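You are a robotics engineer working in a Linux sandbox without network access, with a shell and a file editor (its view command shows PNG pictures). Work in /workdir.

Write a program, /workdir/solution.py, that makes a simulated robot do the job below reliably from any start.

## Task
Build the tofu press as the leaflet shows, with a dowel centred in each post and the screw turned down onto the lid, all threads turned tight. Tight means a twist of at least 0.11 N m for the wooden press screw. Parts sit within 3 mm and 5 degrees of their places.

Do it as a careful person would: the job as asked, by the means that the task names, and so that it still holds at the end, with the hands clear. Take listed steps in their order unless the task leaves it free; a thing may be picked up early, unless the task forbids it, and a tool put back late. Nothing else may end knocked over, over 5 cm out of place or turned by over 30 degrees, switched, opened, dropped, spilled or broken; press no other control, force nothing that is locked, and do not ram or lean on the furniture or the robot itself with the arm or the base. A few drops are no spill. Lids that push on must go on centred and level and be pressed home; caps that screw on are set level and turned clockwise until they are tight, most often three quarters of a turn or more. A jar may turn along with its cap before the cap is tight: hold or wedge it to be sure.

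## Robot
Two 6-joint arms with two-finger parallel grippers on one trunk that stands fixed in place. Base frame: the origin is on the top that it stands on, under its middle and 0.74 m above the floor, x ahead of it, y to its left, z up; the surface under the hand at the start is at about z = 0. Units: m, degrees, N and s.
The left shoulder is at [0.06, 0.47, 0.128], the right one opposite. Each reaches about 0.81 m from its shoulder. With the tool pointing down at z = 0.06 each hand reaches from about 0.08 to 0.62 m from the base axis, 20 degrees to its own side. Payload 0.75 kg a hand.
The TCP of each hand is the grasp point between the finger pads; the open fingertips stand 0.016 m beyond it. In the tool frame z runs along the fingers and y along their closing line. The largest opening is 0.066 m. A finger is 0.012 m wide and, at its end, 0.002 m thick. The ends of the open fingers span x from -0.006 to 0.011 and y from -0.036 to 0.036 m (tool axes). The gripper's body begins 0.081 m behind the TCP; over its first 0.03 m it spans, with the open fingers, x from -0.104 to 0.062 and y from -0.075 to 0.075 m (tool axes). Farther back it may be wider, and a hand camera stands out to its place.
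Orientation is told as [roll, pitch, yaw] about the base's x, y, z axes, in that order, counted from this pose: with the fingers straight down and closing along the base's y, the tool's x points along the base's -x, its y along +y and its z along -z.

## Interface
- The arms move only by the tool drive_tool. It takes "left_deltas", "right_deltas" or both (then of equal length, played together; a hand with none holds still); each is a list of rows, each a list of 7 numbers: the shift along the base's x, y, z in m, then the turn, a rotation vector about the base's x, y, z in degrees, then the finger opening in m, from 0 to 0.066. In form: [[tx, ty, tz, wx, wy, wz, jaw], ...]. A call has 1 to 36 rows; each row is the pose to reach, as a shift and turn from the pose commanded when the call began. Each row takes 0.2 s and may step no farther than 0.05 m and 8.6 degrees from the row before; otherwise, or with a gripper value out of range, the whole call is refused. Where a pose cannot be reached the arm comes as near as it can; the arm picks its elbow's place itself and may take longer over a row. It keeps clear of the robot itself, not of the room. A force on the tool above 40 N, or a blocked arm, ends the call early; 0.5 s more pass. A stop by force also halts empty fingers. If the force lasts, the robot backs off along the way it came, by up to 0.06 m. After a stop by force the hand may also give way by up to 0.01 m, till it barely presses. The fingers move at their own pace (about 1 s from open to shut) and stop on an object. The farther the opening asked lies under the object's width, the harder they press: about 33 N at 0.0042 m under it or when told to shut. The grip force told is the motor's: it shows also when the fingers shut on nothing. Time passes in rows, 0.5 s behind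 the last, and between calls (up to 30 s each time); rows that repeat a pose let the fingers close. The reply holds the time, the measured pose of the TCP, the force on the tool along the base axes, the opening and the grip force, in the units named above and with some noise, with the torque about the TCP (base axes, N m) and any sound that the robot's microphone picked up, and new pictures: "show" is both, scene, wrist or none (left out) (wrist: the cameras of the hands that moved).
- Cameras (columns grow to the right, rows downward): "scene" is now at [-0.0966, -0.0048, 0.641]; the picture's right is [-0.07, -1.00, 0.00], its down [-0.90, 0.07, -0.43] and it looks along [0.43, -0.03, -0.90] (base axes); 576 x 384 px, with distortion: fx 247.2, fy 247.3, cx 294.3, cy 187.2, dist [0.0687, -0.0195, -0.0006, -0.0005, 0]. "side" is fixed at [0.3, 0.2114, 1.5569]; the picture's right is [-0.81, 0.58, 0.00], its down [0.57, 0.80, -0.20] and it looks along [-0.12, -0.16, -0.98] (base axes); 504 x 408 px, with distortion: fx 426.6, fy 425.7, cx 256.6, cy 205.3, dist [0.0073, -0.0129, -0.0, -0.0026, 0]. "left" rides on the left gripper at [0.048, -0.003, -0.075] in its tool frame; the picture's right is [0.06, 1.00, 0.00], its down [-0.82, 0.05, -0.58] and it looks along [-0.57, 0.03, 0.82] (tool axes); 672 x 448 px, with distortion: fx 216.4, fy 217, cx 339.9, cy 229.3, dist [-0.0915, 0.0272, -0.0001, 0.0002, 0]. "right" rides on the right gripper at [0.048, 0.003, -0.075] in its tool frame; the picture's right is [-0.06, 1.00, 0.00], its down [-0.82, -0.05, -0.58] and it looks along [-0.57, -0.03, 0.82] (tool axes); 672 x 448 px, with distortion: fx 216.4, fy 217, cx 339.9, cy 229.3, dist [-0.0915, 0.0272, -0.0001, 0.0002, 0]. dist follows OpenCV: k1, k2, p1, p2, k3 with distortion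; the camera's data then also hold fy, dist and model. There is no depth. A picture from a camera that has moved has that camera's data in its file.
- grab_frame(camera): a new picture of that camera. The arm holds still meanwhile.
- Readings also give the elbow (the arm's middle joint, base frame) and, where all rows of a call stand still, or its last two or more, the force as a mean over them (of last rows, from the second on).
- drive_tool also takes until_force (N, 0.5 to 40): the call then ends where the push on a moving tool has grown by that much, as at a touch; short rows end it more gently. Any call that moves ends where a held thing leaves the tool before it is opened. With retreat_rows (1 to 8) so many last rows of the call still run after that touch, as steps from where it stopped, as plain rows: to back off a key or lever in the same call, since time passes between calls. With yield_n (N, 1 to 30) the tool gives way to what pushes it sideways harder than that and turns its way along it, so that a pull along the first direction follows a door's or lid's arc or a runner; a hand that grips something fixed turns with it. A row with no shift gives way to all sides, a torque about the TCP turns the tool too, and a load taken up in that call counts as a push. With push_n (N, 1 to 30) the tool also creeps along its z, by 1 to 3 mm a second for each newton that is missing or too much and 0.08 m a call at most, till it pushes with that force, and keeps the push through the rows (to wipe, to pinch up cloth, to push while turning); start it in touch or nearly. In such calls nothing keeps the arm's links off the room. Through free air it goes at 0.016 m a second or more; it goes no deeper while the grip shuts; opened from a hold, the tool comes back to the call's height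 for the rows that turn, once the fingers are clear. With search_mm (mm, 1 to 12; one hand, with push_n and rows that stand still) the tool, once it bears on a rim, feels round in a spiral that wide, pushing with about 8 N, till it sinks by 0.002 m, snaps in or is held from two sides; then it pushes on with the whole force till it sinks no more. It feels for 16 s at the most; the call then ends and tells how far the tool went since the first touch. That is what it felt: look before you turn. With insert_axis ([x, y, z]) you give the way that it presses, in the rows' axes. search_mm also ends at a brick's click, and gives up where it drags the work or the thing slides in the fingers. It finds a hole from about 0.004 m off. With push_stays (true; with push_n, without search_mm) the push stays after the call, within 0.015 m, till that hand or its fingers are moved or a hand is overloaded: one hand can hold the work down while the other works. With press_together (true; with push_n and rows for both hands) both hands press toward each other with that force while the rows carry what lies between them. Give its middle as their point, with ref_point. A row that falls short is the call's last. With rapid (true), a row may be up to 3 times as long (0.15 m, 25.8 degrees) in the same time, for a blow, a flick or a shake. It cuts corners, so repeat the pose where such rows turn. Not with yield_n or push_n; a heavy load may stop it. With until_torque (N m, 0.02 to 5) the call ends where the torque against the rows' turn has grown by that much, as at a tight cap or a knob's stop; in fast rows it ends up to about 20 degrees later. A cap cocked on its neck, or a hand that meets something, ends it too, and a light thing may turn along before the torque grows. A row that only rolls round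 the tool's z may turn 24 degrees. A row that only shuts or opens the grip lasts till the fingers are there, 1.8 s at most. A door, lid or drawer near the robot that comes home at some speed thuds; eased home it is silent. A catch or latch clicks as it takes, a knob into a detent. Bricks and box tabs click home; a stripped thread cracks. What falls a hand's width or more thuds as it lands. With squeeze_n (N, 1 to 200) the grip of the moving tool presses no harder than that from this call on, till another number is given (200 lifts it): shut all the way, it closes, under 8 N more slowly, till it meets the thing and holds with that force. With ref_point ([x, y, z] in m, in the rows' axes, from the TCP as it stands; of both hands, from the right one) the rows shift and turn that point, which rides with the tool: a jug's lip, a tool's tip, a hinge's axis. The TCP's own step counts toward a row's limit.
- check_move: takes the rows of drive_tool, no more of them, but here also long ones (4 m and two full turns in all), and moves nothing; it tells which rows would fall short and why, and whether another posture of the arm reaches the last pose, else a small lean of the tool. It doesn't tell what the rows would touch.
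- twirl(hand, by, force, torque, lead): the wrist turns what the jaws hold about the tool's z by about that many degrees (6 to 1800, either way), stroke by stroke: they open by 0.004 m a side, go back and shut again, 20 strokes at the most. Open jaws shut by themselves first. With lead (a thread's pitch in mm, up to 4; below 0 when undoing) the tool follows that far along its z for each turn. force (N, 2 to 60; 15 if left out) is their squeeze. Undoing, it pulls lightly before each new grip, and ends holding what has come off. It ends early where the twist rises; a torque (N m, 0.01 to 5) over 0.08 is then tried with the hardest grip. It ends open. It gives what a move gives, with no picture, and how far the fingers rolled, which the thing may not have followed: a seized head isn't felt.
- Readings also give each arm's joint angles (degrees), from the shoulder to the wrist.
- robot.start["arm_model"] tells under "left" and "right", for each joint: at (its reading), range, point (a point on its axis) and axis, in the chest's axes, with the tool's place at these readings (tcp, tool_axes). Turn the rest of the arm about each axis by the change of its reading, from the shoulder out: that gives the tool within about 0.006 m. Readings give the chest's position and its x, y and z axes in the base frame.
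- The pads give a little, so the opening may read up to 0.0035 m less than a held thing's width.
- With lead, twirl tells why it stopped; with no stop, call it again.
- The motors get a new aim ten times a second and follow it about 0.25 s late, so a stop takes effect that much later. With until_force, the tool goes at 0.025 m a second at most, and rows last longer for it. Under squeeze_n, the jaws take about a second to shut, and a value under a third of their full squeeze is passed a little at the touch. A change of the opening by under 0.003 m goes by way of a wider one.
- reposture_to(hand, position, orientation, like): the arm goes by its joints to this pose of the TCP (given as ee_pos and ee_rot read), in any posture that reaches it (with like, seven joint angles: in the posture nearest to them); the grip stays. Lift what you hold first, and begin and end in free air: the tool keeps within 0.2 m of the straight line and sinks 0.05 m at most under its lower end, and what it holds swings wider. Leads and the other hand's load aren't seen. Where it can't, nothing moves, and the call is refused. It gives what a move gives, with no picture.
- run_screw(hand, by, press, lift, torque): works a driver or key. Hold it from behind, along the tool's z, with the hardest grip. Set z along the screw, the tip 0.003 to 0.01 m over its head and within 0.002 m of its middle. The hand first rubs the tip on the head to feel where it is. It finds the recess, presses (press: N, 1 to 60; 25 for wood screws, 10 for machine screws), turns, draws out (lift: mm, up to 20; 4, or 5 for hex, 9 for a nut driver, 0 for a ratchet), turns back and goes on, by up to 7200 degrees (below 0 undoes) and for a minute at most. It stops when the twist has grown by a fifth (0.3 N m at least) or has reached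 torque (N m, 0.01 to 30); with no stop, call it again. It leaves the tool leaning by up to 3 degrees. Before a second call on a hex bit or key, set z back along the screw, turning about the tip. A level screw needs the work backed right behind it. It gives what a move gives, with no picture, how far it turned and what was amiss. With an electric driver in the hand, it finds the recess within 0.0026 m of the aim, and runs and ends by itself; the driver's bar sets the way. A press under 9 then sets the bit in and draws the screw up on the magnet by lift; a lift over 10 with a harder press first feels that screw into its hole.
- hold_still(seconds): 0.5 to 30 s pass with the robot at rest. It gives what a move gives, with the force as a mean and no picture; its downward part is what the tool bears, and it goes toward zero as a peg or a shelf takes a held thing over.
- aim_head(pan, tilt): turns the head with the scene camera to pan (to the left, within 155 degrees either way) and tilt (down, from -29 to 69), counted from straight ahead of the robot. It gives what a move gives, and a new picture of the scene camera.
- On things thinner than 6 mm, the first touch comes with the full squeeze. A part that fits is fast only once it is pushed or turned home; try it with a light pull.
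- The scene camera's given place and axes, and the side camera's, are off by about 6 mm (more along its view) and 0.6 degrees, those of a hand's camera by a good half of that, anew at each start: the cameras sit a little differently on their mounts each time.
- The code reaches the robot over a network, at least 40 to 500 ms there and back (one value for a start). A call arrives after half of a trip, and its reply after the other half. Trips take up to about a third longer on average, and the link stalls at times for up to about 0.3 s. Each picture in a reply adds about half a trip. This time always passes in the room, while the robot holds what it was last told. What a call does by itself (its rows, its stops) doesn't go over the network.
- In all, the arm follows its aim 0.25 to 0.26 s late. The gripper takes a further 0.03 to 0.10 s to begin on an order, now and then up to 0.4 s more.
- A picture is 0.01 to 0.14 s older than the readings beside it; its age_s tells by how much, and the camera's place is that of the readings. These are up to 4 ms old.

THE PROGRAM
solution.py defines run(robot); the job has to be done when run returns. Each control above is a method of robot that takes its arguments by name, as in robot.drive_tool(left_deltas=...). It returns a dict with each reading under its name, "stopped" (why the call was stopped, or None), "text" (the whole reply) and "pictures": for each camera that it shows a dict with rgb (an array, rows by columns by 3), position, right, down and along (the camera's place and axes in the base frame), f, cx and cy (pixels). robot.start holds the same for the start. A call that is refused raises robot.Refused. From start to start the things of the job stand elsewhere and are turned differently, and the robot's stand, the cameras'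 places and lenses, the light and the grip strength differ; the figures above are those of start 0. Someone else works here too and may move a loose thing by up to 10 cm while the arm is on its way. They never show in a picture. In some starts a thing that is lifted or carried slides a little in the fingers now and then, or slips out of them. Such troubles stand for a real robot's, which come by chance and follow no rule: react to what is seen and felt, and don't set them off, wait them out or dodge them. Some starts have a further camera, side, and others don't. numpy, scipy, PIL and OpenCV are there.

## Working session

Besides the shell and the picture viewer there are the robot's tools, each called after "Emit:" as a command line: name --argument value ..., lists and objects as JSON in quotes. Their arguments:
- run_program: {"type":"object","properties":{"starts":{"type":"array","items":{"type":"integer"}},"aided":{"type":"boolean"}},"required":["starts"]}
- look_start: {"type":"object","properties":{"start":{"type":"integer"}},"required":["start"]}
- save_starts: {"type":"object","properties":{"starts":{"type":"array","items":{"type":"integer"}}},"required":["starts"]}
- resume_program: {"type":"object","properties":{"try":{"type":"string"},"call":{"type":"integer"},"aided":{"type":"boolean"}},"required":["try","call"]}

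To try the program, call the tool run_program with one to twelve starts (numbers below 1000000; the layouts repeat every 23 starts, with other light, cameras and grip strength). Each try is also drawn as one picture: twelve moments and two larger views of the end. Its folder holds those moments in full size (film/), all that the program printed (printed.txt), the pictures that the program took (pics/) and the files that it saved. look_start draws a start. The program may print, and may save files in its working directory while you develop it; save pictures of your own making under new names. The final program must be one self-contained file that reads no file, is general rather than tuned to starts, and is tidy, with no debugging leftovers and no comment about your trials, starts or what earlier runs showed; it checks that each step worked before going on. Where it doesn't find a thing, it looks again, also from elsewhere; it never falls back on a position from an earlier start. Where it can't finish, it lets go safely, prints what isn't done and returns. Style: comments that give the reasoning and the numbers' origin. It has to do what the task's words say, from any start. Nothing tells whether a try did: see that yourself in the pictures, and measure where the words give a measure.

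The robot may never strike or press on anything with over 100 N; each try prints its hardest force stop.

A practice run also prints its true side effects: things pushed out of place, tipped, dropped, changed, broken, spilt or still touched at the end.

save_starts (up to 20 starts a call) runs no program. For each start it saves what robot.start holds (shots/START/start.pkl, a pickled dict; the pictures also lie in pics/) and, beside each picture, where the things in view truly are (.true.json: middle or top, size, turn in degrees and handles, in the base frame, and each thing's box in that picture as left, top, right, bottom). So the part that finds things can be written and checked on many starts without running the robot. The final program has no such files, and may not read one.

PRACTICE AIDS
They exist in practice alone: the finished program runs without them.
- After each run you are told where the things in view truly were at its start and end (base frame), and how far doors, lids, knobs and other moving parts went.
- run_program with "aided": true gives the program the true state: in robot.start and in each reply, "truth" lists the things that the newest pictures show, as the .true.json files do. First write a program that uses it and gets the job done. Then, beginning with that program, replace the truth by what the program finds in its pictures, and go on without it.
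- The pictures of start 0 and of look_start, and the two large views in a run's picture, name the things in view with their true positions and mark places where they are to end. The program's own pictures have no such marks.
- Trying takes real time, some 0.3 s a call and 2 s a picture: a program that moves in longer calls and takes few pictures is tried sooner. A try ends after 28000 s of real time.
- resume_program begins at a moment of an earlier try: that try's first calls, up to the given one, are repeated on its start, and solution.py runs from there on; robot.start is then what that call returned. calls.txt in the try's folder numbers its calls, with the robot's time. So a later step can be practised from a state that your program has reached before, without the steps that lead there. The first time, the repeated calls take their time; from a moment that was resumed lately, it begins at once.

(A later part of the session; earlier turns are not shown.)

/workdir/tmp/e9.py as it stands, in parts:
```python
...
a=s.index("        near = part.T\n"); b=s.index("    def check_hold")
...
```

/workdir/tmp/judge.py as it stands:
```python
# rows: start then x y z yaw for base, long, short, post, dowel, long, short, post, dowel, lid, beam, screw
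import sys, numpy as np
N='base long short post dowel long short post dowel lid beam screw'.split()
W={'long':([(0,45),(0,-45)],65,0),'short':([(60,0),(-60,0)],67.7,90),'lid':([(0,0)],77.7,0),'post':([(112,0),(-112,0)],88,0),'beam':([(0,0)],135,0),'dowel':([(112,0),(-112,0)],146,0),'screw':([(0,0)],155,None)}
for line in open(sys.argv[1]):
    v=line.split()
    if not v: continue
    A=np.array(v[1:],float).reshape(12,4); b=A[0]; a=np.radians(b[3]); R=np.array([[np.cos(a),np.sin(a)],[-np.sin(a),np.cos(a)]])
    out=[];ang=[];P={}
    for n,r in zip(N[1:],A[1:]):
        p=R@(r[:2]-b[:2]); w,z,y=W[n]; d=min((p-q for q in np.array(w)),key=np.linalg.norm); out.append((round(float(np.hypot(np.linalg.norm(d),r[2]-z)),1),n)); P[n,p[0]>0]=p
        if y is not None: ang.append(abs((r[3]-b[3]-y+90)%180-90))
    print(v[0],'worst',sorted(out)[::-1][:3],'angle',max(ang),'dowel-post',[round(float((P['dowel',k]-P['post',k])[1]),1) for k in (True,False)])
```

Emit:
run_program --starts '[142,143,144,145,146,147,148,149,150,151,152,153]'

```text
start 142: the program ran to its end; ended at 1835 s after 937 calls; force stops 0; side effects: none; picture: runs/035_start142/film.png
truly, at the start (base frame, m): tofu press base middle [0.313, 0.05, 0.02], turned -157.0 degrees; long mould side middle [0.46, 0.427, 0.04], turned -93.0 degrees; short mould side middle [0.335, 0.444, 0.038], turned -93.0 degrees; press post middle [0.603, -0.245, 0.082], turned 125.0 degrees; beam dowel middle [0.311, -0.203, 0.024], turned -94.0 degrees; long mould side middle [0.4, 0.431, 0.04], turned -93.0 degrees; short mould side middle [0.275, 0.447, 0.038], turned -93.0 degrees; press post middle [0.33, -0.376, 0.092], turned -155.0 degrees; beam dowel middle [0.306, -0.273, 0.024],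 turned -94.0 degrees; mould lid middle [0.271, 0.278, 0.048], turned -7.0 degrees; press beam middle [0.153, -0.254, 0.02], turned 93.0 degrees; wooden press screw middle [0.333, -0.455, 0.049], turned -8.0 degrees; blue draining board middle [0.362, 0.377, 0.011], turned -93.0 degrees; tofu press leaflet middle [0.614, 0.027, 0.133], turned -89.0 degrees; blue draining board middle [0.319, -0.304, 0.018], turned -94.0 degrees
truly, at the end (base frame, m): tofu press base middle [0.241, -0.011, 0.02], turned 178.0 degrees; long mould side middle [0.242, 0.034, 0.065], turned 178.0 degrees; short mould side middle [0.18, -0.009, 0.068], turned -91.0 degrees; press post middle [0.129, -0.008, 0.088], turned 178.0 degrees; beam dowel middle [0.129, -0.009, 0.146], turned -2.0 degrees; long mould side middle [0.24, -0.056, 0.065], turned -2.0 degrees; short mould side middle [0.301, -0.012, 0.068], turned 89.0 degrees; press post middle [0.353, -0.014, 0.088], turned 179.0 degrees; beam dowel middle [0.353, -0.013, 0.146], turned 0.0 degrees; mould lid middle [0.241, -0.012, 0.078], turned 179.0 degrees; press beam middle [0.241, -0.011, 0.135], turned -2.0 degrees; wooden press screw middle [0.241, -0.011, 0.155], turned 68.0 degrees; blue draining board middle [0.359, 0.378, 0.011], turned -93.0 degrees; blue draining board middle [0.319, -0.304, 0.018], turned -94.0 degrees
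trouble: the press isn't where it was
trouble: the left hand stopped: stopped in row 6 (left hand): the held thing left the tool; the commanded pose is now the measured one
while clearing up: the lid isn't in the hand
trouble: the lid can't be taken where it lies
trouble: the lid can't be taken where it lies
The press is built and its screw is tight.

start 143: the program ran to its end; ended at 1471 s after 780 calls; force stops 0; side effects: none; picture: runs/035_start143/film.png
truly, at the start (base frame, m): tofu press base middle [0.364, 0.032, 0.02], turned 87.0 degrees; long mould side middle [0.45, 0.419, 0.04], turned -94.0 degrees; short mould side middle [0.326, 0.437, 0.038], turned -94.0 degrees; press post middle [0.618, -0.383, 0.082], turned -16.0 degrees; beam dowel middle [0.317, -0.226, 0.024], turned -91.0 degrees; long mould side middle [0.39, 0.423, 0.04], turned -94.0 degrees; short mould side middle [0.266, 0.442, 0.038], turned -94.0 degrees; press post middle [0.421, -0.112, 0.057], turned 178.0 degrees; beam dowel middle [0.316, -0.296, 0.024], turned -91.0 degrees; mould lid middle [0.198, 0.302, 0.045], turned 64.0 degrees; press beam middle [0.137, -0.191, 0.015], turned -120.0 degrees; wooden press screw middle [0.353, -0.364, 0.049], turned 114.0 degrees; tofu press leaflet middle [0.59, -0.022, 0.133], turned -91.0 degrees; blue draining board middle [0.351, 0.37, 0.011], turned -94.0 degrees; blue draining board middle [0.33, -0.328, 0.018], turned -91.0 degrees
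truly, at the end (base frame, m): tofu press base middle [0.255, -0.011, 0.02], turned -2.0 degrees; long mould side middle [0.256, 0.034, 0.065], turned 178.0 degrees; short mould side middle [0.314, -0.013, 0.068], turned 88.0 degrees; press post middle [0.143, -0.007, 0.088], turned -2.0 degrees; beam dowel middle [0.142, -0.007, 0.146], turned 179.0 degrees; long mould side middle [0.253, -0.056, 0.065], turned 178.0 degrees; short mould side middle [0.194, -0.009, 0.068], turned -92.0 degrees; press post middle [0.367, -0.015, 0.088], turned 177.0 degrees; beam dowel middle [0.368, -0.015, 0.146], turned -2.0 degrees; mould lid middle [0.254, -0.01, 0.078], turned 178.0 degrees; press beam middle [0.255, -0.011, 0.135], turned -2.0 degrees; wooden press screw middle [0.255, -0.011, 0.155], turned 67.0 degrees; blue draining board middle [0.351, 0.371, 0.011], turned -94.0 degrees; blue draining board middle [0.33, -0.327, 0.018], turned -91.0 degrees
The press is built and its screw is tight.

start 144: the program ran to its end; ended at 1664 s after 941 calls; force stops 0; side effects: none; picture: runs/035_start144/film.png
truly, at the start (base frame, m): tofu press base middle [0.405, 0.026, 0.02], turned -95.0 degrees; long mould side middle [0.418, 0.411, 0.04], turned -106.0 degrees; short mould side middle [0.3, 0.456, 0.038], turned -106.0 degrees; press post middle [0.603, -0.309, 0.082], turned 149.0 degrees; beam dowel middle [0.34, -0.229, 0.024], turned -90.0 degrees; long mould side middle [0.36, 0.428, 0.04], turned -106.0 degrees; short mould side middle [0.243, 0.473, 0.038], turned -106.0 degrees; press post middle [0.584, -0.414, 0.082], turned -179.0 degrees; beam dowel middle [0.34, -0.299, 0.024], turned -90.0 degrees; mould lid middle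 [0.211, 0.0, 0.038], turned 74.0 degrees; press beam middle [0.167, -0.298, 0.015], turned 101.0 degrees; wooden press screw middle [0.469, -0.207, 0.049], turned -9.0 degrees; tofu press leaflet middle [0.622, -0.023, 0.133], turned -88.0 degrees; blue draining board middle [0.311, 0.385, 0.011], turned -106.0 degrees; blue draining board middle [0.355, -0.33, 0.018], turned -90.0 degrees
truly, at the end (base frame, m): tofu press base middle [0.245, -0.006, 0.02], turned 179.0 degrees; long mould side middle [0.247, 0.039, 0.065], turned 178.0 degrees; short mould side middle [0.306, -0.008, 0.068], turned 88.0 degrees; press post middle [0.357, -0.008, 0.088], turned 179.0 degrees; beam dowel middle [0.134, -0.003, 0.146], turned 178.0 degrees; long mould side middle [0.245, -0.051, 0.065], turned -2.0 degrees; short mould side middle [0.186, -0.004, 0.068], turned 89.0 degrees; press post middle [0.134, -0.003, 0.088], turned 179.0 degrees; beam dowel middle [0.357, -0.01, 0.146], turned -2.0 degrees; mould lid middle [0.245, -0.005, 0.078], turned 179.0 degrees; press beam middle [0.246, -0.005, 0.135], turned 178.0 degrees; wooden press screw middle [0.246, -0.005, 0.155], turned 0.0 degrees; blue draining board middle [0.311, 0.385, 0.011], turned -106.0 degrees; blue draining board middle [0.355, -0.33, 0.018], turned -90.0 degrees
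trouble: the dowel doesn't find its way in
The press is built and its screw is tight.

start 145: the program ran to its end; ended at 1829 s after 862 calls; force stops 0; side effects: none; picture: runs/035_start145/film.png
truly, at the start (base frame, m): tofu press base middle [0.339, 0.042, 0.02], turned 158.0 degrees; long mould side middle [0.439, 0.462, 0.04], turned -81.0 degrees; short mould side middle [0.314, 0.451, 0.038], turned -81.0 degrees; press post middle [0.354, -0.316, 0.092], turned -177.0 degrees; beam dowel middle [0.285, -0.196, 0.024], turned -84.0 degrees; long mould side middle [0.38, 0.452, 0.04], turned -81.0 degrees; short mould side middle [0.255, 0.441, 0.038], turned -81.0 degrees; press post middle [0.531, -0.385, 0.082], turned 20.0 degrees; beam dowel middle [0.293, -0.266, 0.024], turned -84.0 degrees; mould lid middle [0.371, 0.293, 0.048], turned 9.0 degrees; press beam middle [0.158, -0.284, 0.02], turned -84.0 degrees; wooden press screw middle [0.521, -0.504, 0.039], turned -117.0 degrees; blue draining board middle [0.355, 0.392, 0.011], turned -81.0 degrees; blue draining board middle [0.312, -0.295, 0.018], turned -84.0 degrees; tofu press leaflet middle [0.624, 0.026, 0.133], turned -89.0 degrees
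truly, at the end (base frame, m): tofu press base middle [0.252, -0.014, 0.02], turned 178.0 degrees; long mould side middle [0.25, -0.059, 0.065], turned 178.0 degrees; short mould side middle [0.312, -0.017, 0.068], turned -92.0 degrees; press post middle [0.363, -0.019, 0.088], turned 176.0 degrees; beam dowel middle [0.364, -0.02, 0.146], turned 176.0 degrees; long mould side middle [0.254, 0.031, 0.065], turned -2.0 degrees; short mould side middle [0.192, -0.012, 0.068], turned -93.0 degrees; press post middle [0.14, -0.009, 0.088], turned 178.0 degrees; beam dowel middle [0.14, -0.009, 0.146], turned 177.0 degrees; mould lid middle [0.252, -0.014, 0.078], turned 178.0 degrees; press beam middle [0.252, -0.014, 0.135], turned -3.0 degrees; wooden press screw middle [0.252, -0.014, 0.155], turned 67.0 degrees; blue draining board middle [0.354, 0.392, 0.011], turned -80.0 degrees; blue draining board middle [0.312, -0.294, 0.018], turned -84.0 degrees
trouble: the left hand stopped: stopped in row 7 (left hand): the held thing left the tool; the commanded pose is now the measured one
while clearing up: the long side isn't in the hand
The press is built and its screw is tight.

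start 146: the program ran to its end; ended at 1650 s after 783 calls; force stops 0; side effects: none; picture: runs/035_start146/film.png
truly, at the start (base frame, m): tofu press base middle [0.356, 0.089, 0.02], turned 170.0 degrees; long mould side middle [0.446, 0.425, 0.04], turned -89.0 degrees; short mould side middle [0.321, 0.432, 0.038], turned -89.0 degrees; press post middle [0.474, -0.198, 0.092], turned 9.0 degrees; beam dowel middle [0.336, -0.241, 0.024], turned -91.0 degrees; long mould side middle [0.386, 0.424, 0.04], turned -89.0 degrees; short mould side middle [0.261, 0.431, 0.038], turned -89.0 degrees; press post middle [0.513, -0.458, 0.082], turned -20.0 degrees; beam dowel middle [0.334, -0.311, 0.024], turned -91.0 degrees; mould lid middle [0.227, 0.276, 0.048], turned -19.0 degrees; press beam middle [0.213, -0.26, 0.024], turned 89.0 degrees; wooden press screw middle [0.5, -0.378, 0.039], turned -66.0 degrees; blue draining board middle [0.349, -0.342, 0.018], turned -91.0 degrees; blue draining board middle [0.352, 0.368, 0.011], turned -89.0 degrees
truly, at the end (base frame, m): tofu press base middle [0.251, -0.008, 0.02], turned -180.0 degrees; long mould side middle [0.25, 0.038, 0.065], turned 0.0 degrees; short mould side middle [0.311, -0.008, 0.068], turned 90.0 degrees; press post middle [0.362, -0.008, 0.088], turned 1.0 degrees; beam dowel middle [0.139, -0.008, 0.146], turned -1.0 degrees; long mould side middle [0.251, -0.052, 0.065], turned 0.0 degrees; short mould side middle [0.191, -0.007, 0.068], turned -90.0 degrees; press post middle [0.139, -0.008, 0.088], turned 0.0 degrees; beam dowel middle [0.363, -0.009, 0.146], turned 1.0 degrees; mould lid middle [0.251, -0.007, 0.078], turned 0.0 degrees; press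 beam middle [0.25, -0.008, 0.135], turned 180.0 degrees; wooden press screw middle [0.25, -0.008, 0.155], turned -113.0 degrees; blue draining board middle [0.351, 0.368, 0.011], turned -88.0 degrees; blue draining board middle [0.349, -0.342, 0.018], turned -91.0 degrees
trouble: the right arm has no free way
The press is built and its screw is tight.

start 147: the program ran to its end; ended at 1779 s after 832 calls; force stops 0; side effects: none; picture: runs/035_start147/film.png
truly, at the start (base frame, m): tofu press base middle [0.256, 0.014, 0.02], turned -100.0 degrees; long mould side middle [0.462, 0.404, 0.04], turned -86.0 degrees; short mould side middle [0.337, 0.405, 0.038], turned -86.0 degrees; press post middle [0.075, -0.157, 0.082], turned -38.0 degrees; beam dowel middle [0.349, -0.205, 0.024], turned -91.0 degrees; long mould side middle [0.402, 0.4, 0.04], turned -86.0 degrees; short mould side middle [0.277, 0.401, 0.038], turned -86.0 degrees; press post middle [0.621, -0.197, 0.016], turned 90.0 degrees; beam dowel middle [0.348, -0.275, 0.024], turned -91.0 degrees; mould lid middle [0.112, 0.247, 0.038], turned -145.0 degrees; press beam middle [0.27, -0.426, 0.028], turned 53.0 degrees; wooden press screw middle [0.537, -0.335, 0.039], turned -85.0 degrees; blue draining board middle [0.363, -0.306, 0.018], turned -91.0 degrees; blue draining board middle [0.371, 0.343, 0.011], turned -86.0 degrees
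truly, at the end (base frame, m): tofu press base middle [0.252, -0.008, 0.02], turned 175.0 degrees; long mould side middle [0.256, 0.037, 0.065], turned 175.0 degrees; short mould side middle [0.193, -0.004, 0.068], turned -95.0 degrees; press post middle [0.365, -0.017, 0.088], turned 174.0 degrees; beam dowel middle [0.365, -0.017, 0.146], turned -5.0 degrees; long mould side middle [0.249, -0.053, 0.065], turned -5.0 degrees; short mould side middle [0.312, -0.013, 0.068], turned 85.0 degrees; press post middle [0.141, 0.001, 0.088], turned -5.0 degrees; beam dowel middle [0.142, 0.003, 0.146], turned 175.0 degrees; mould lid middle [0.252, -0.008, 0.078], turned -5.0 degrees; press beam middle [0.253, -0.008, 0.135], turned -5.0 degrees; wooden press screw middle [0.253, -0.008, 0.155], turned -59.0 degrees; blue draining board middle [0.371, 0.343, 0.011], turned -86.0 degrees; blue draining board middle [0.363, -0.306, 0.018], turned -91.0 degrees
The press is built and its screw is tight.

start 148: the program ran to its end; ended at 1724 s after 933 calls; force stops 0; side effects: none; picture: runs/035_start148/film.png
truly, at the start (base frame, m): tofu press base middle [0.29, 0.034, 0.02], turned 12.0 degrees; long mould side middle [0.395, 0.48, 0.04], turned -88.0 degrees; short mould side middle [0.269, 0.486, 0.038], turned -88.0 degrees; press post middle [0.426, -0.348, 0.092], turned -36.0 degrees; beam dowel middle [0.29, -0.179, 0.024], turned -90.0 degrees; long mould side middle [0.335, 0.478, 0.04], turned -88.0 degrees; short mould side middle [0.209, 0.485, 0.038], turned -88.0 degrees; press post middle [0.414, -0.254, 0.092], turned -126.0 degrees; beam dowel middle [0.29, -0.249, 0.024], turned -90.0 degrees; mould lid middle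 [0.291, 0.235, 0.044], turned -83.0 degrees; press beam middle [0.205, -0.28, 0.033], turned -90.0 degrees; wooden press screw middle [0.441, -0.462, 0.039], turned -174.0 degrees; tofu press leaflet middle [0.567, -0.01, 0.133], turned -94.0 degrees; blue draining board middle [0.305, -0.28, 0.018], turned -90.0 degrees; blue draining board middle [0.301, 0.422, 0.011], turned -88.0 degrees
truly, at the end (base frame, m): tofu press base middle [0.258, -0.007, 0.02], turned -2.0 degrees; long mould side middle [0.261, 0.038, 0.065], turned 178.0 degrees; short mould side middle [0.199, -0.006, 0.068], turned 88.0 degrees; press post middle [0.147, -0.003, 0.088], turned -2.0 degrees; beam dowel middle [0.37, -0.012, 0.146], turned -2.0 degrees; long mould side middle [0.258, -0.052, 0.065], turned 178.0 degrees; short mould side middle [0.319, -0.009, 0.068], turned -92.0 degrees; press post middle [0.37, -0.011, 0.088], turned 178.0 degrees; beam dowel middle [0.146, -0.003, 0.146], turned -2.0 degrees; mould lid middle [0.258, -0.006, 0.078], turned 178.0 degrees; press beam middle [0.258, -0.007, 0.135], turned 178.0 degrees; wooden press screw middle [0.258, -0.007, 0.155], turned -106.0 degrees; blue draining board middle [0.301, 0.422, 0.011], turned -88.0 degrees; blue draining board middle [0.305, -0.28, 0.018], turned -90.0 degrees
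trouble: the right hand stopped: stopped in row 7 (right hand): the held thing left the tool; the commanded pose is now the measured one
while clearing up: the post isn't in the hand
The press is built and its screw is tight.

start 149: the program ran to its end; ended at 1490 s after 812 calls; force stops 0; side effects: none; picture: runs/035_start149/film.png
truly, at the start (base frame, m): tofu press base middle [0.378, 0.007, 0.02], turned -89.0 degrees; long mould side middle [0.462, 0.43, 0.04], turned -94.0 degrees; short mould side middle [0.338, 0.449, 0.038], turned -94.0 degrees; press post middle [0.337, -0.274, 0.092], turned 120.0 degrees; beam dowel middle [0.252, -0.198, 0.024], turned -89.0 degrees; long mould side middle [0.402, 0.434, 0.04], turned -94.0 degrees; short mould side middle [0.278, 0.454, 0.038], turned -94.0 degrees; press post middle [0.575, -0.329, 0.082], turned 61.0 degrees; beam dowel middle [0.254, -0.268, 0.024], turned -89.0 degrees; mould lid middle [0.135, 0.112, 0.038], turned -90.0 degrees; press beam middle [0.135, -0.125, 0.025], turned -81.0 degrees; wooden press screw middle [0.525, -0.475, 0.039], turned 69.0 degrees; blue draining board middle [0.363, 0.382, 0.011], turned -94.0 degrees; blue draining board middle [0.269, -0.299, 0.018], turned -89.0 degrees; tofu press leaflet middle [0.629, 0.05, 0.133], turned -91.0 degrees
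truly, at the end (base frame, m): tofu press base middle [0.245, -0.003, 0.02], turned 2.0 degrees; long mould side middle [0.246, -0.048, 0.065], turned -178.0 degrees; short mould side middle [0.185, -0.006, 0.068], turned -88.0 degrees; press post middle [0.133, -0.007, 0.088], turned -178.0 degrees; beam dowel middle [0.357, 0.0, 0.146], turned -178.0 degrees; long mould side middle [0.243, 0.042, 0.065], turned 2.0 degrees; short mould side middle [0.305, -0.002, 0.068], turned -88.0 degrees; press post middle [0.357, 0.001, 0.088], turned -178.0 degrees; beam dowel middle [0.133, -0.007, 0.146], turned -178.0 degrees; mould lid middle [0.245, -0.003, 0.078], turned 2.0 degrees; press beam middle [0.245, -0.003, 0.135], turned -178.0 degrees; wooden press screw middle [0.245, -0.003, 0.155], turned 116.0 degrees; blue draining board middle [0.363, 0.382, 0.011], turned -94.0 degrees; blue draining board middle [0.269, -0.298, 0.018], turned -89.0 degrees
trouble: the lid isn't where it was
The press is built and its screw is tight.

start 150: the program ran to its end; ended at 1506 s after 824 calls; force stops 0; side effects: none; picture: runs/035_start150/film.png
truly, at the start (base frame, m): tofu press base middle [0.213, 0.058, 0.02], turned 104.0 degrees; long mould side middle [0.408, 0.475, 0.04], turned -81.0 degrees; short mould side middle [0.283, 0.465, 0.038], turned -81.0 degrees; press post middle [0.138, -0.167, 0.082], turned 159.0 degrees; beam dowel middle [0.34, -0.229, 0.024], turned -90.0 degrees; long mould side middle [0.349, 0.466, 0.04], turned -81.0 degrees; short mould side middle [0.224, 0.456, 0.038], turned -81.0 degrees; press post middle [0.348, -0.436, 0.092], turned 69.0 degrees; beam dowel middle [0.34, -0.299, 0.024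], turned -90.0 degrees; mould lid middle [0.421, 0.061, 0.038], turned -63.0 degrees; press beam middle [0.52, -0.364, 0.015], turned 88.0 degrees; wooden press screw middle [0.409, -0.507, 0.039], turned -17.0 degrees; blue draining board middle [0.323, 0.406, 0.011], turned -81.0 degrees; blue draining board middle [0.355, -0.33, 0.018], turned -90.0 degrees
truly, at the end (base frame, m): tofu press base middle [0.242, -0.006, 0.02], turned -179.0 degrees; long mould side middle [0.242, 0.039, 0.065], turned 1.0 degrees; short mould side middle [0.303, -0.005, 0.068], turned 91.0 degrees; press post middle [0.13, -0.007, 0.088], turned -179.0 degrees; beam dowel middle [0.13, -0.007, 0.146], turned -180.0 degrees; long mould side middle [0.243, -0.051, 0.065], turned 1.0 degrees; short mould side middle [0.183, -0.008, 0.068], turned -89.0 degrees; press post middle [0.354, -0.005, 0.088], turned -179.0 degrees; beam dowel middle [0.354, -0.004, 0.146], turned 0.0 degrees; mould lid middle [0.242, -0.006, 0.078], turned 1.0 degrees; press beam middle [0.242, -0.006, 0.135], turned -179.0 degrees; wooden press screw middle [0.242, -0.006, 0.155], turned -63.0 degrees; blue draining board middle [0.323, 0.406, 0.011], turned -81.0 degrees; blue draining board middle [0.355, -0.329, 0.018], turned -90.0 degrees
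The press is built and its screw is tight.

start 151: the program ran to its end; ended at 1221 s after 708 calls; force stops 0; side effects: none; picture: runs/035_start151/film.png
truly, at the start (base frame, m): tofu press base middle [0.306, 0.031, 0.02], turned 149.0 degrees; long mould side middle [0.43, 0.461, 0.04], turned -88.0 degrees; short mould side middle [0.305, 0.467, 0.038], turned -88.0 degrees; press post middle [0.596, -0.317, 0.082], turned -56.0 degrees; beam dowel middle [0.334, -0.271, 0.024], turned -96.0 degrees; long mould side middle [0.37, 0.459, 0.04], turned -88.0 degrees; short mould side middle [0.245, 0.465, 0.038], turned -88.0 degrees; press post middle [0.529, -0.282, 0.082], turned -92.0 degrees; beam dowel middle [0.326, -0.341, 0.024], turned -96.0 degrees; mould lid middle [0.596, 0.338, 0.038], turned -122.0 degrees; press beam middle [0.202, -0.332, 0.027], turned 95.0 degrees; wooden press screw middle [0.36, -0.446, 0.049], turned 109.0 degrees; tofu press leaflet middle [0.627, -0.021, 0.133], turned -92.0 degrees; blue draining board middle [0.337, 0.403, 0.011], turned -88.0 degrees; blue draining board middle [0.338, -0.373, 0.018], turned -96.0 degrees
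truly, at the end (base frame, m): tofu press base middle [0.248, -0.016, 0.02], turned -180.0 degrees; long mould side middle [0.249, -0.061, 0.065], turned -180.0 degrees; short mould side middle [0.189, -0.017, 0.068], turned -90.0 degrees; press post middle [0.137, -0.015, 0.088], turned 0.0 degrees; beam dowel middle [0.136, -0.015, 0.146], turned -179.0 degrees; long mould side middle [0.249, 0.029, 0.065], turned 0.0 degrees; short mould side middle [0.309, -0.017, 0.068], turned 90.0 degrees; press post middle [0.36, -0.016, 0.088], turned 0.0 degrees; beam dowel middle [0.361, -0.016, 0.146], turned 180.0 degrees; mould lid middle [0.248, -0.016, 0.078], turned -180.0 degrees; press beam middle [0.249, -0.015, 0.135], turned 180.0 degrees; wooden press screw middle [0.249, -0.015, 0.155], turned 61.0 degrees; blue draining board middle [0.337, 0.403, 0.011], turned -88.0 degrees; blue draining board middle [0.338, -0.373, 0.018], turned -96.0 degrees
The press is built and its screw is tight.

start 152: the program ran to its end; ended at 2178 s after 1074 calls; force stops 0; side effects: none; picture: runs/035_start152/film.png
truly, at the start (base frame, m): tofu press base middle [0.199, 0.077, 0.02], turned -96.0 degrees; long mould side middle [0.416, 0.473, 0.04], turned -97.0 degrees; short mould side middle [0.293, 0.497, 0.038], turned -97.0 degrees; press post middle [0.362, -0.085, 0.082], turned -128.0 degrees; beam dowel middle [0.34, -0.179, 0.024], turned -90.0 degrees; long mould side middle [0.357, 0.48, 0.04], turned -97.0 degrees; short mould side middle [0.234, 0.504, 0.038], turned -97.0 degrees; press post middle [0.314, -0.424, 0.092], turned -16.0 degrees; beam dowel middle [0.34, -0.249, 0.024], turned -90.0 degrees; mould lid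 middle [0.39, 0.081, 0.038], turned 27.0 degrees; press beam middle [0.226, -0.222, 0.031], turned 102.0 degrees; wooden press screw middle [0.504, -0.453, 0.039], turned 30.0 degrees; blue draining board middle [0.355, -0.28, 0.018], turned -90.0 degrees; tofu press leaflet middle [0.6, 0.116, 0.133], turned -98.0 degrees; blue draining board middle [0.316, 0.429, 0.011], turned -97.0 degrees
truly, at the end (base frame, m): tofu press base middle [0.256, -0.016, 0.02], turned 178.0 degrees; long mould side middle [0.259, 0.029, 0.065], turned 178.0 degrees; short mould side middle [0.198, -0.014, 0.068], turned -93.0 degrees; press post middle [0.144, -0.011, 0.088], turned -2.0 degrees; beam dowel middle [0.368, -0.027, 0.146], turned -179.0 degrees; long mould side middle [0.255, -0.061, 0.065], turned -3.0 degrees; short mould side middle [0.317, -0.019, 0.068], turned 88.0 degrees; press post middle [0.368, -0.021, 0.088], turned -2.0 degrees; beam dowel middle [0.144, -0.012, 0.146], turned 177.0 degrees; mould lid middle [0.258, -0.016, 0.078], turned -3.0 degrees; press beam middle [0.255, -0.016, 0.135], turned 177.0 degrees; wooden press screw middle [0.255, -0.016, 0.155], turned 65.0 degrees; blue draining board middle [0.316, 0.429, 0.011], turned -97.0 degrees; blue draining board middle [0.355, -0.279, 0.018], turned -90.0 degrees
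the base is let go early: the pictures of the press don't agree
trouble: the beam isn't where it was
trouble: the press isn't where it was
trouble: the dowel isn't where it was let go
trouble: the dowel isn't where it was let go
Not done: a dowel isn't in its place

start 153: the program ran to its end; ended at 1446 s after 841 calls; force stops 0; side effects: none; picture: runs/035_start153/film.png
truly, at the start (base frame, m): tofu press base middle [0.403, 0.042, 0.02], turned 99.0 degrees; long mould side middle [0.396, 0.441, 0.04], turned -100.0 degrees; short mould side middle [0.275, 0.473, 0.038], turned -100.0 degrees; press post middle [0.628, -0.426, 0.082], turned -108.0 degrees; beam dowel middle [0.333, -0.27, 0.024], turned -87.0 degrees; long mould side middle [0.337, 0.452, 0.04], turned -100.0 degrees; short mould side middle [0.216, 0.484, 0.038], turned -100.0 degrees; press post middle [0.602, -0.348, 0.013], turned -110.0 degrees; beam dowel middle [0.337, -0.34, 0.024], turned -87.0 degrees; mould lid middle [0.328, 0.251, 0.048], turned 3.0 degrees; press beam middle [0.198, -0.258, 0.021], turned -99.0 degrees; wooden press screw middle [0.364, -0.406, 0.049], turned 22.0 degrees; blue draining board middle [0.293, 0.404, 0.011], turned -100.0 degrees; tofu press leaflet middle [0.63, 0.028, 0.133], turned -91.0 degrees; blue draining board middle [0.353, -0.37, 0.018], turned -87.0 degrees
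truly, at the end (base frame, m): tofu press base middle [0.255, -0.011, 0.02], turned -179.0 degrees; long mould side middle [0.256, -0.056, 0.065], turned 1.0 degrees; short mould side middle [0.195, -0.011, 0.068], turned 91.0 degrees; press post middle [0.367, -0.009, 0.088], turned 1.0 degrees; beam dowel middle [0.142, -0.013, 0.146], turned -179.0 degrees; long mould side middle [0.254, 0.034, 0.065], turned 1.0 degrees; short mould side middle [0.315, -0.011, 0.068], turned -89.0 degrees; press post middle [0.143, -0.012, 0.088], turned 1.0 degrees; beam dowel middle [0.367, -0.009, 0.146], turned 1.0 degrees; mould lid middle [0.255, -0.011, 0.078], turned -180.0 degrees; press beam middle [0.255, -0.011, 0.135], turned -180.0 degrees; wooden press screw middle [0.255, -0.011, 0.155], turned 60.0 degrees; blue draining board middle [0.292, 0.404, 0.011], turned -100.0 degrees; blue draining board middle [0.353, -0.37, 0.018], turned -87.0 degrees
The press is built and its screw is tight.
```

```bash
cd /workdir/tmp; cat > e035.txt <<'E'
142 241 -11 20 178 242 34 65 178 180 -9 68 -91 129 -8 88 178 129 -9 146 -2 240 -56 65 -2 301 -12 68 89 353 -14 88 179 353 -13 146 0 241 -12 78 179 241 -11 135 -2 241 -11 155 68
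143 255 -11 20 -2 256 34 65 178 314 -13 68 88 143 -7 88 -2 142 -7 146 179 253 -56 65 178 194 -9 68 -92 367 -15 88 177 368 -15 146 -2 254 -10 78 178 255 -11 135 -2 255 -11 155 67
144 245 -6 20 179 247 39 65 178 306 -8 68 88 357 -8 88 179 134 -3 146 178 245 -51 65 -2 186 -4 68 89 134 -3 88 179 357 -10 146 -2 245 -5 78 179 246 -5 135 178 246 -5 155 0
145 252 -14 20 178 250 -59 65 178 312 -17 68 -92 363 -19 88 176 364 -20 146 176 254 31 65 -2 192 -12 68 -93 140 -9 88 178 140 -9 146 177 252 -14 78 178 252 -14 135 -3 252 -14 155 67
146 251 -8 20 -180 250 38 65 0 311 -8 68 90 362 -8 88 1 139 -8 146 -1 251 -52 65 0 191 -7 68 -90 139 -8 88 0 363 -9 146 1 251 -7 78 0 250 -8 135 180 250 -8 155 -113
147 252 -8 20 175 256 37 65 175 193 -4 68 -95 365 -17 88 174 365 -17 146 -5 249 -53 65 -5 312 -13 68 85 141 1 88 -5 142 3 146 175 252 -8 78 -5 253 -8 135 -5 253 -8 155 -59
148 258 -7 20 -2 261 38 65 178 199 -6 68 88 147 -3 88 -2 370 -12 146 -2 258 -52 65 178 319 -9 68 -92 370 -11 88 178 146 -3 146 -2 258 -6 78 178 258 -7 135 178 258 -7 155 -106
149 245 -3 20 2 246 -48 65 -178 185 -6 68 -88 133 -7 88 -178 357 0 146 -178 243 42 65 2 305 -2 68 -88 357 1 88 -178 133 -7 146 -178 245 -3 78 2 245 -3 135 -178 245 -3 155 116
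150 242 -6 20 -179 242 39 65 1 303 -5 68 91 130 -7 88 -179 130 -7 146 -180 243 -51 65 1 183 -8 68 -89 354 -5 88 -179 354 -4 146 0 242 -6 78 1 242 -6 135 -179 242 -6 155 -63
151 248 -16 20 -180 249 -61 65 -180 189 -17 68 -90 137 -15 88 0 136 -15 146 -179 249 29 65 0 309 -17 68 90 360 -16 88 0 361 -16 146 180 248 -16 78 -180 249 -15 135 180 249 -15 155 61
152 256 -16 20 178 259 29 65 178 198 -14 68 -93 144 -11 88 -2 368 -27 146 -179 255 -61 65 -3 317 -19 68 88 368 -21 88 -2 144 -12 146 177 258 -16 78 -3 255 -16 135 177 255 -16 155 65
153 255 -11 20 -179 256 -56 65 1 195 -11 68 91 367 -9 88 1 142 -13 146 -179 254 34 65 1 315 -11 68 -89 143 -12 88 1 367 -9 146 1 255 -11 78 -180 255 -11 135 -180 255 -11 155 60
E
python3 judge.py e035.txt; R=../runs/035_start152; ls $R/pics | wc -l; ls $R/pics/*.png | xargs -n1 basename | tail -130 | sed 's/.png//;s/_right/R/;s/_left/L/' | tr '\n' ' '; echo; cat $(ls $R/pics/*.json | tail -1) | head -c 900; tail -5 $R/calls.txt
```

```text
142 worst [(1.9, 'dowel'), (1.9, 'dowel'), (1.1, 'short')] angle 2.0 dowel-post [1.0, -1.0]
143 worst [(1.4, 'lid'), (1.1, 'short'), (1.1, 'dowel')] angle 1.0 dowel-post [0.0, -0.0]
144 worst [(2.0, 'dowel'), (1.4, 'short'), (1.4, 'short')] angle 1.0 dowel-post [0.0, 2.0]
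145 worst [(2.1, 'dowel'), (1.4, 'post'), (1.1, 'post')] angle 2.0 dowel-post [0.0, 1.0]
146 worst [(1.4, 'long'), (1.0, 'short'), (1.0, 'screw')] angle 1.0 dowel-post [0.0, 1.0]
147 worst [(2.0, 'dowel'), (1.6, 'post'), (1.6, 'dowel')] angle 1.0 dowel-post [-2.1, 0.0]
148 worst [(1.6, 'long'), (1.5, 'short'), (1.4, 'long')] angle 0.0 dowel-post [-1.0, -0.0]
149 worst [(1.1, 'short'), (1.0, 'short'), (0.9, 'dowel')] angle 0.0 dowel-post [-1.0, 0.0]
150 worst [(1.4, 'short'), (1.1, 'short'), (1.0, 'post')] angle 1.0 dowel-post [0.0, -1.0]
151 worst [(1.4, 'short'), (1.4, 'short'), (1.4, 'screw')] angle 1.0 dowel-post [-0.0, 0.0]
152 worst [(7.1, 'dowel'), (2.0, 'short'), (2.0, 'lid')] angle 3.0 dowel-post [1.0, 6.0]
153 worst [(1.1, 'short'), (1.1, 'short'), (1.0, 'post')] angle 1.0 dowel-post [1.0, 0.0]
810
588R 589L 594R 595L 597R 598L 600R 601L 603R 604L 609R 610L 616R 618R 622R 625R 626L 629R 630L 634R 635L 637R 639L 641R 642L 646R 647L 651R 653R 657R 658L 660R 661L 663R 664L 668R 669L 675R 677R 681R 685R 686L 689R 690L 696R 697L 700R 701L 703R 704L 706R 707L 712R 713L 718R 720R 725R 726L 728R 729L 731R 732L 735R 736L 740R 741L 747R 749R 753R 757R 758L 761R 762L 767R 768L 781R 782L 798R 799L 819R 820L 836R 837L 871R 872L 876R 877L 882L 887L 891R 896R 901L 904L 907L 909L 915L 916R 918L 919R 922L 923R 926L 927R 929L 930R 944L 946L 948L 950L 952L 954L 956L 958L 960L 962L 965R 967R 969R 971R 973R 975R 978R 980R 982R 984R 987R 993L 995L 997L 999L 
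{"position": [0.1803, 0.1652, 0.3842], "right": [-0.0195, 0.9408, -0.3383], "down": [0.7011, 0.2541, 0.6663], "along": [0.7128, -0.2241, -0.6645], "f": 216.4, "cx": 339.9, "cy": 229.3, "fy": 217.0, "dist": [-0.0915, 0.0272, -0.0001, 0.0002, 0], "model": "radial", "age_s": 0.132}1070 2157.8 s grab_frame
1071 2166.2 s drive_tool
1072 2171.3 s drive_tool
1073 2173.8 s drive_tool
1074 2178.3 s drive_tool
```

```bash
cd /workdir/tmp; R=../runs/035_start152; ls $R/pics/*.png | xargs -n1 basename | sort -n | tail -42 | sed 's/.png//;s/_right/R/;s/_left/L/' | tr '\n' ' '; cat > pv.py <<'E'
import sys,glob,cv2,numpy as np
run=sys.argv[1]; cols=int(sys.argv[2]); sc=float(sys.argv[3]); ims=[]
for n in sys.argv[4:]:
    f=glob.glob(f'/workdir/runs/{run}/pics/{int(n):03d}_*.png')[0]; im=cv2.imread(f)[0:330,90:590]
    im=cv2.resize(im,None,fx=sc,fy=sc,interpolation=cv2.INTER_AREA); cv2.putText(im,f.split('/')[-1][:-4],(4,16),0,.55,(0,255,255),2); ims.append(im)
while len(ims)%cols: ims.append(ims[0]*0)
cv2.imwrite('/workdir/tmp/a.png',np.vstack([np.hstack(ims[i:i+cols]) for i in range(0,len(ims),cols)]))
E
python3 pv.py 035_start152 4 0.8 876 877 882 887 891 896 901 904 907 909 915 916 918 919 922 923 926 927 929 930
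```

```text
1029R 1031R 1033R 1036R 1043L 1045L 1047L 1049L 1051L 1053L 1055L 1057L 1059L 1061L 1064R 1066R 1068R 1070R 1072R 1074R 1076R 1078R 1080R 1082R 1086R 1088R 1094R 1095L 1097R 1098L 1103R 1104L 1108R 1109L 1115R 1117R 1123R 1124L 1126R 1127L 1131R 1132L 
```

View /workdir/tmp/a.png

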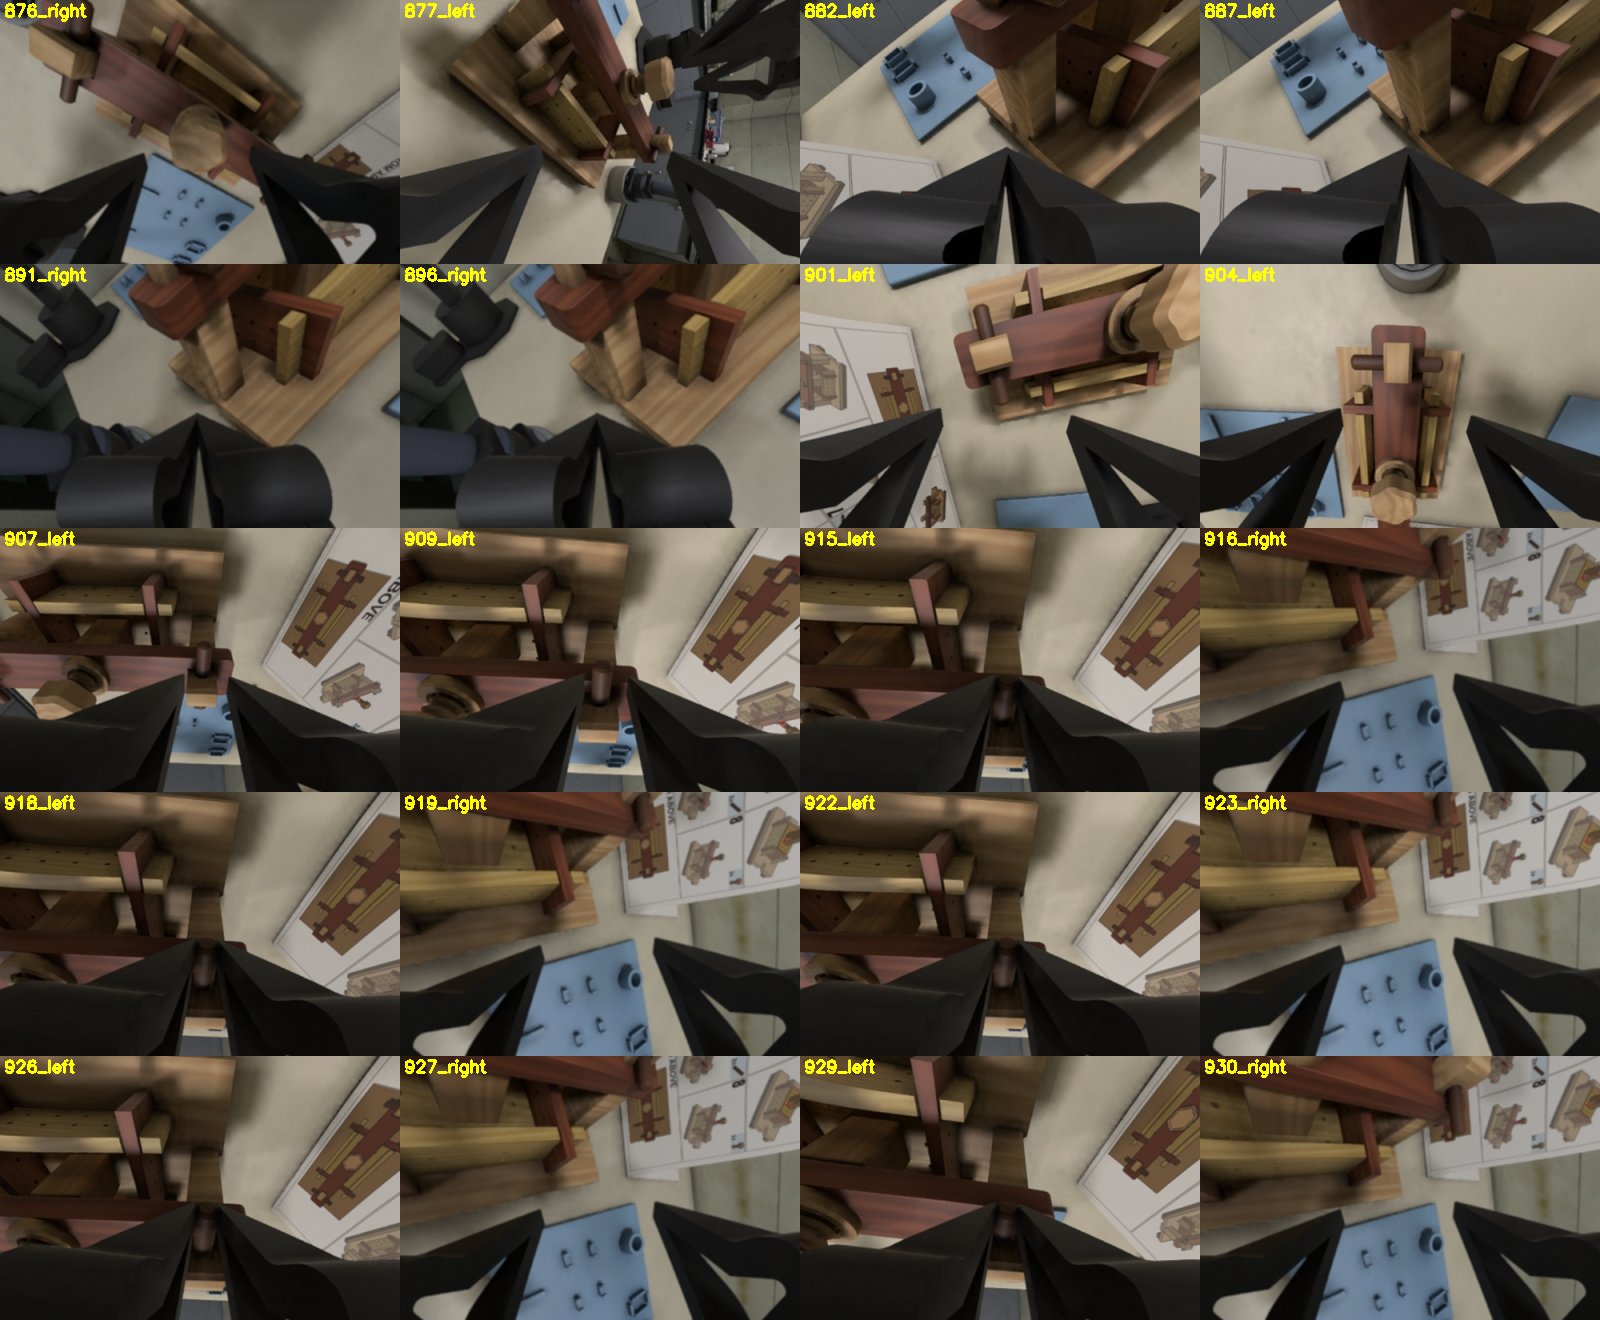

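```bash
cd /workdir/tmp; python3 pv.py 035_start152 4 0.8 987 1036 1086 1088 1094 1095 1097 1098 1103 1104 1108 1109 1115 1117 1123 1124 1126 1127 1131 1132; sed -n '835,885p' ../runs/035_start152/calls.txt | awk '{printf "%s:%s ", $1, substr($4,1,4)}'
```

```text
835:grab 836:driv 837:driv 838:driv 839:driv 840:grab 841:driv 842:driv 843:driv 844:grab 845:driv 846:driv 847:grab 848:driv 849:driv 850:grab 851:driv 852:grab 853:driv 854:driv 855:driv 856:driv 857:driv 858:grab 859:grab 860:driv 861:grab 862:grab 863:driv 864:driv 865:grab 866:grab 867:driv 868:driv 869:grab 870:grab 871:driv 872:grab 873:grab 874:driv 875:driv 876:driv 877:driv 878:repo 879:driv 880:driv 881:driv 882:driv 883:driv 884:repo 885:driv 
```

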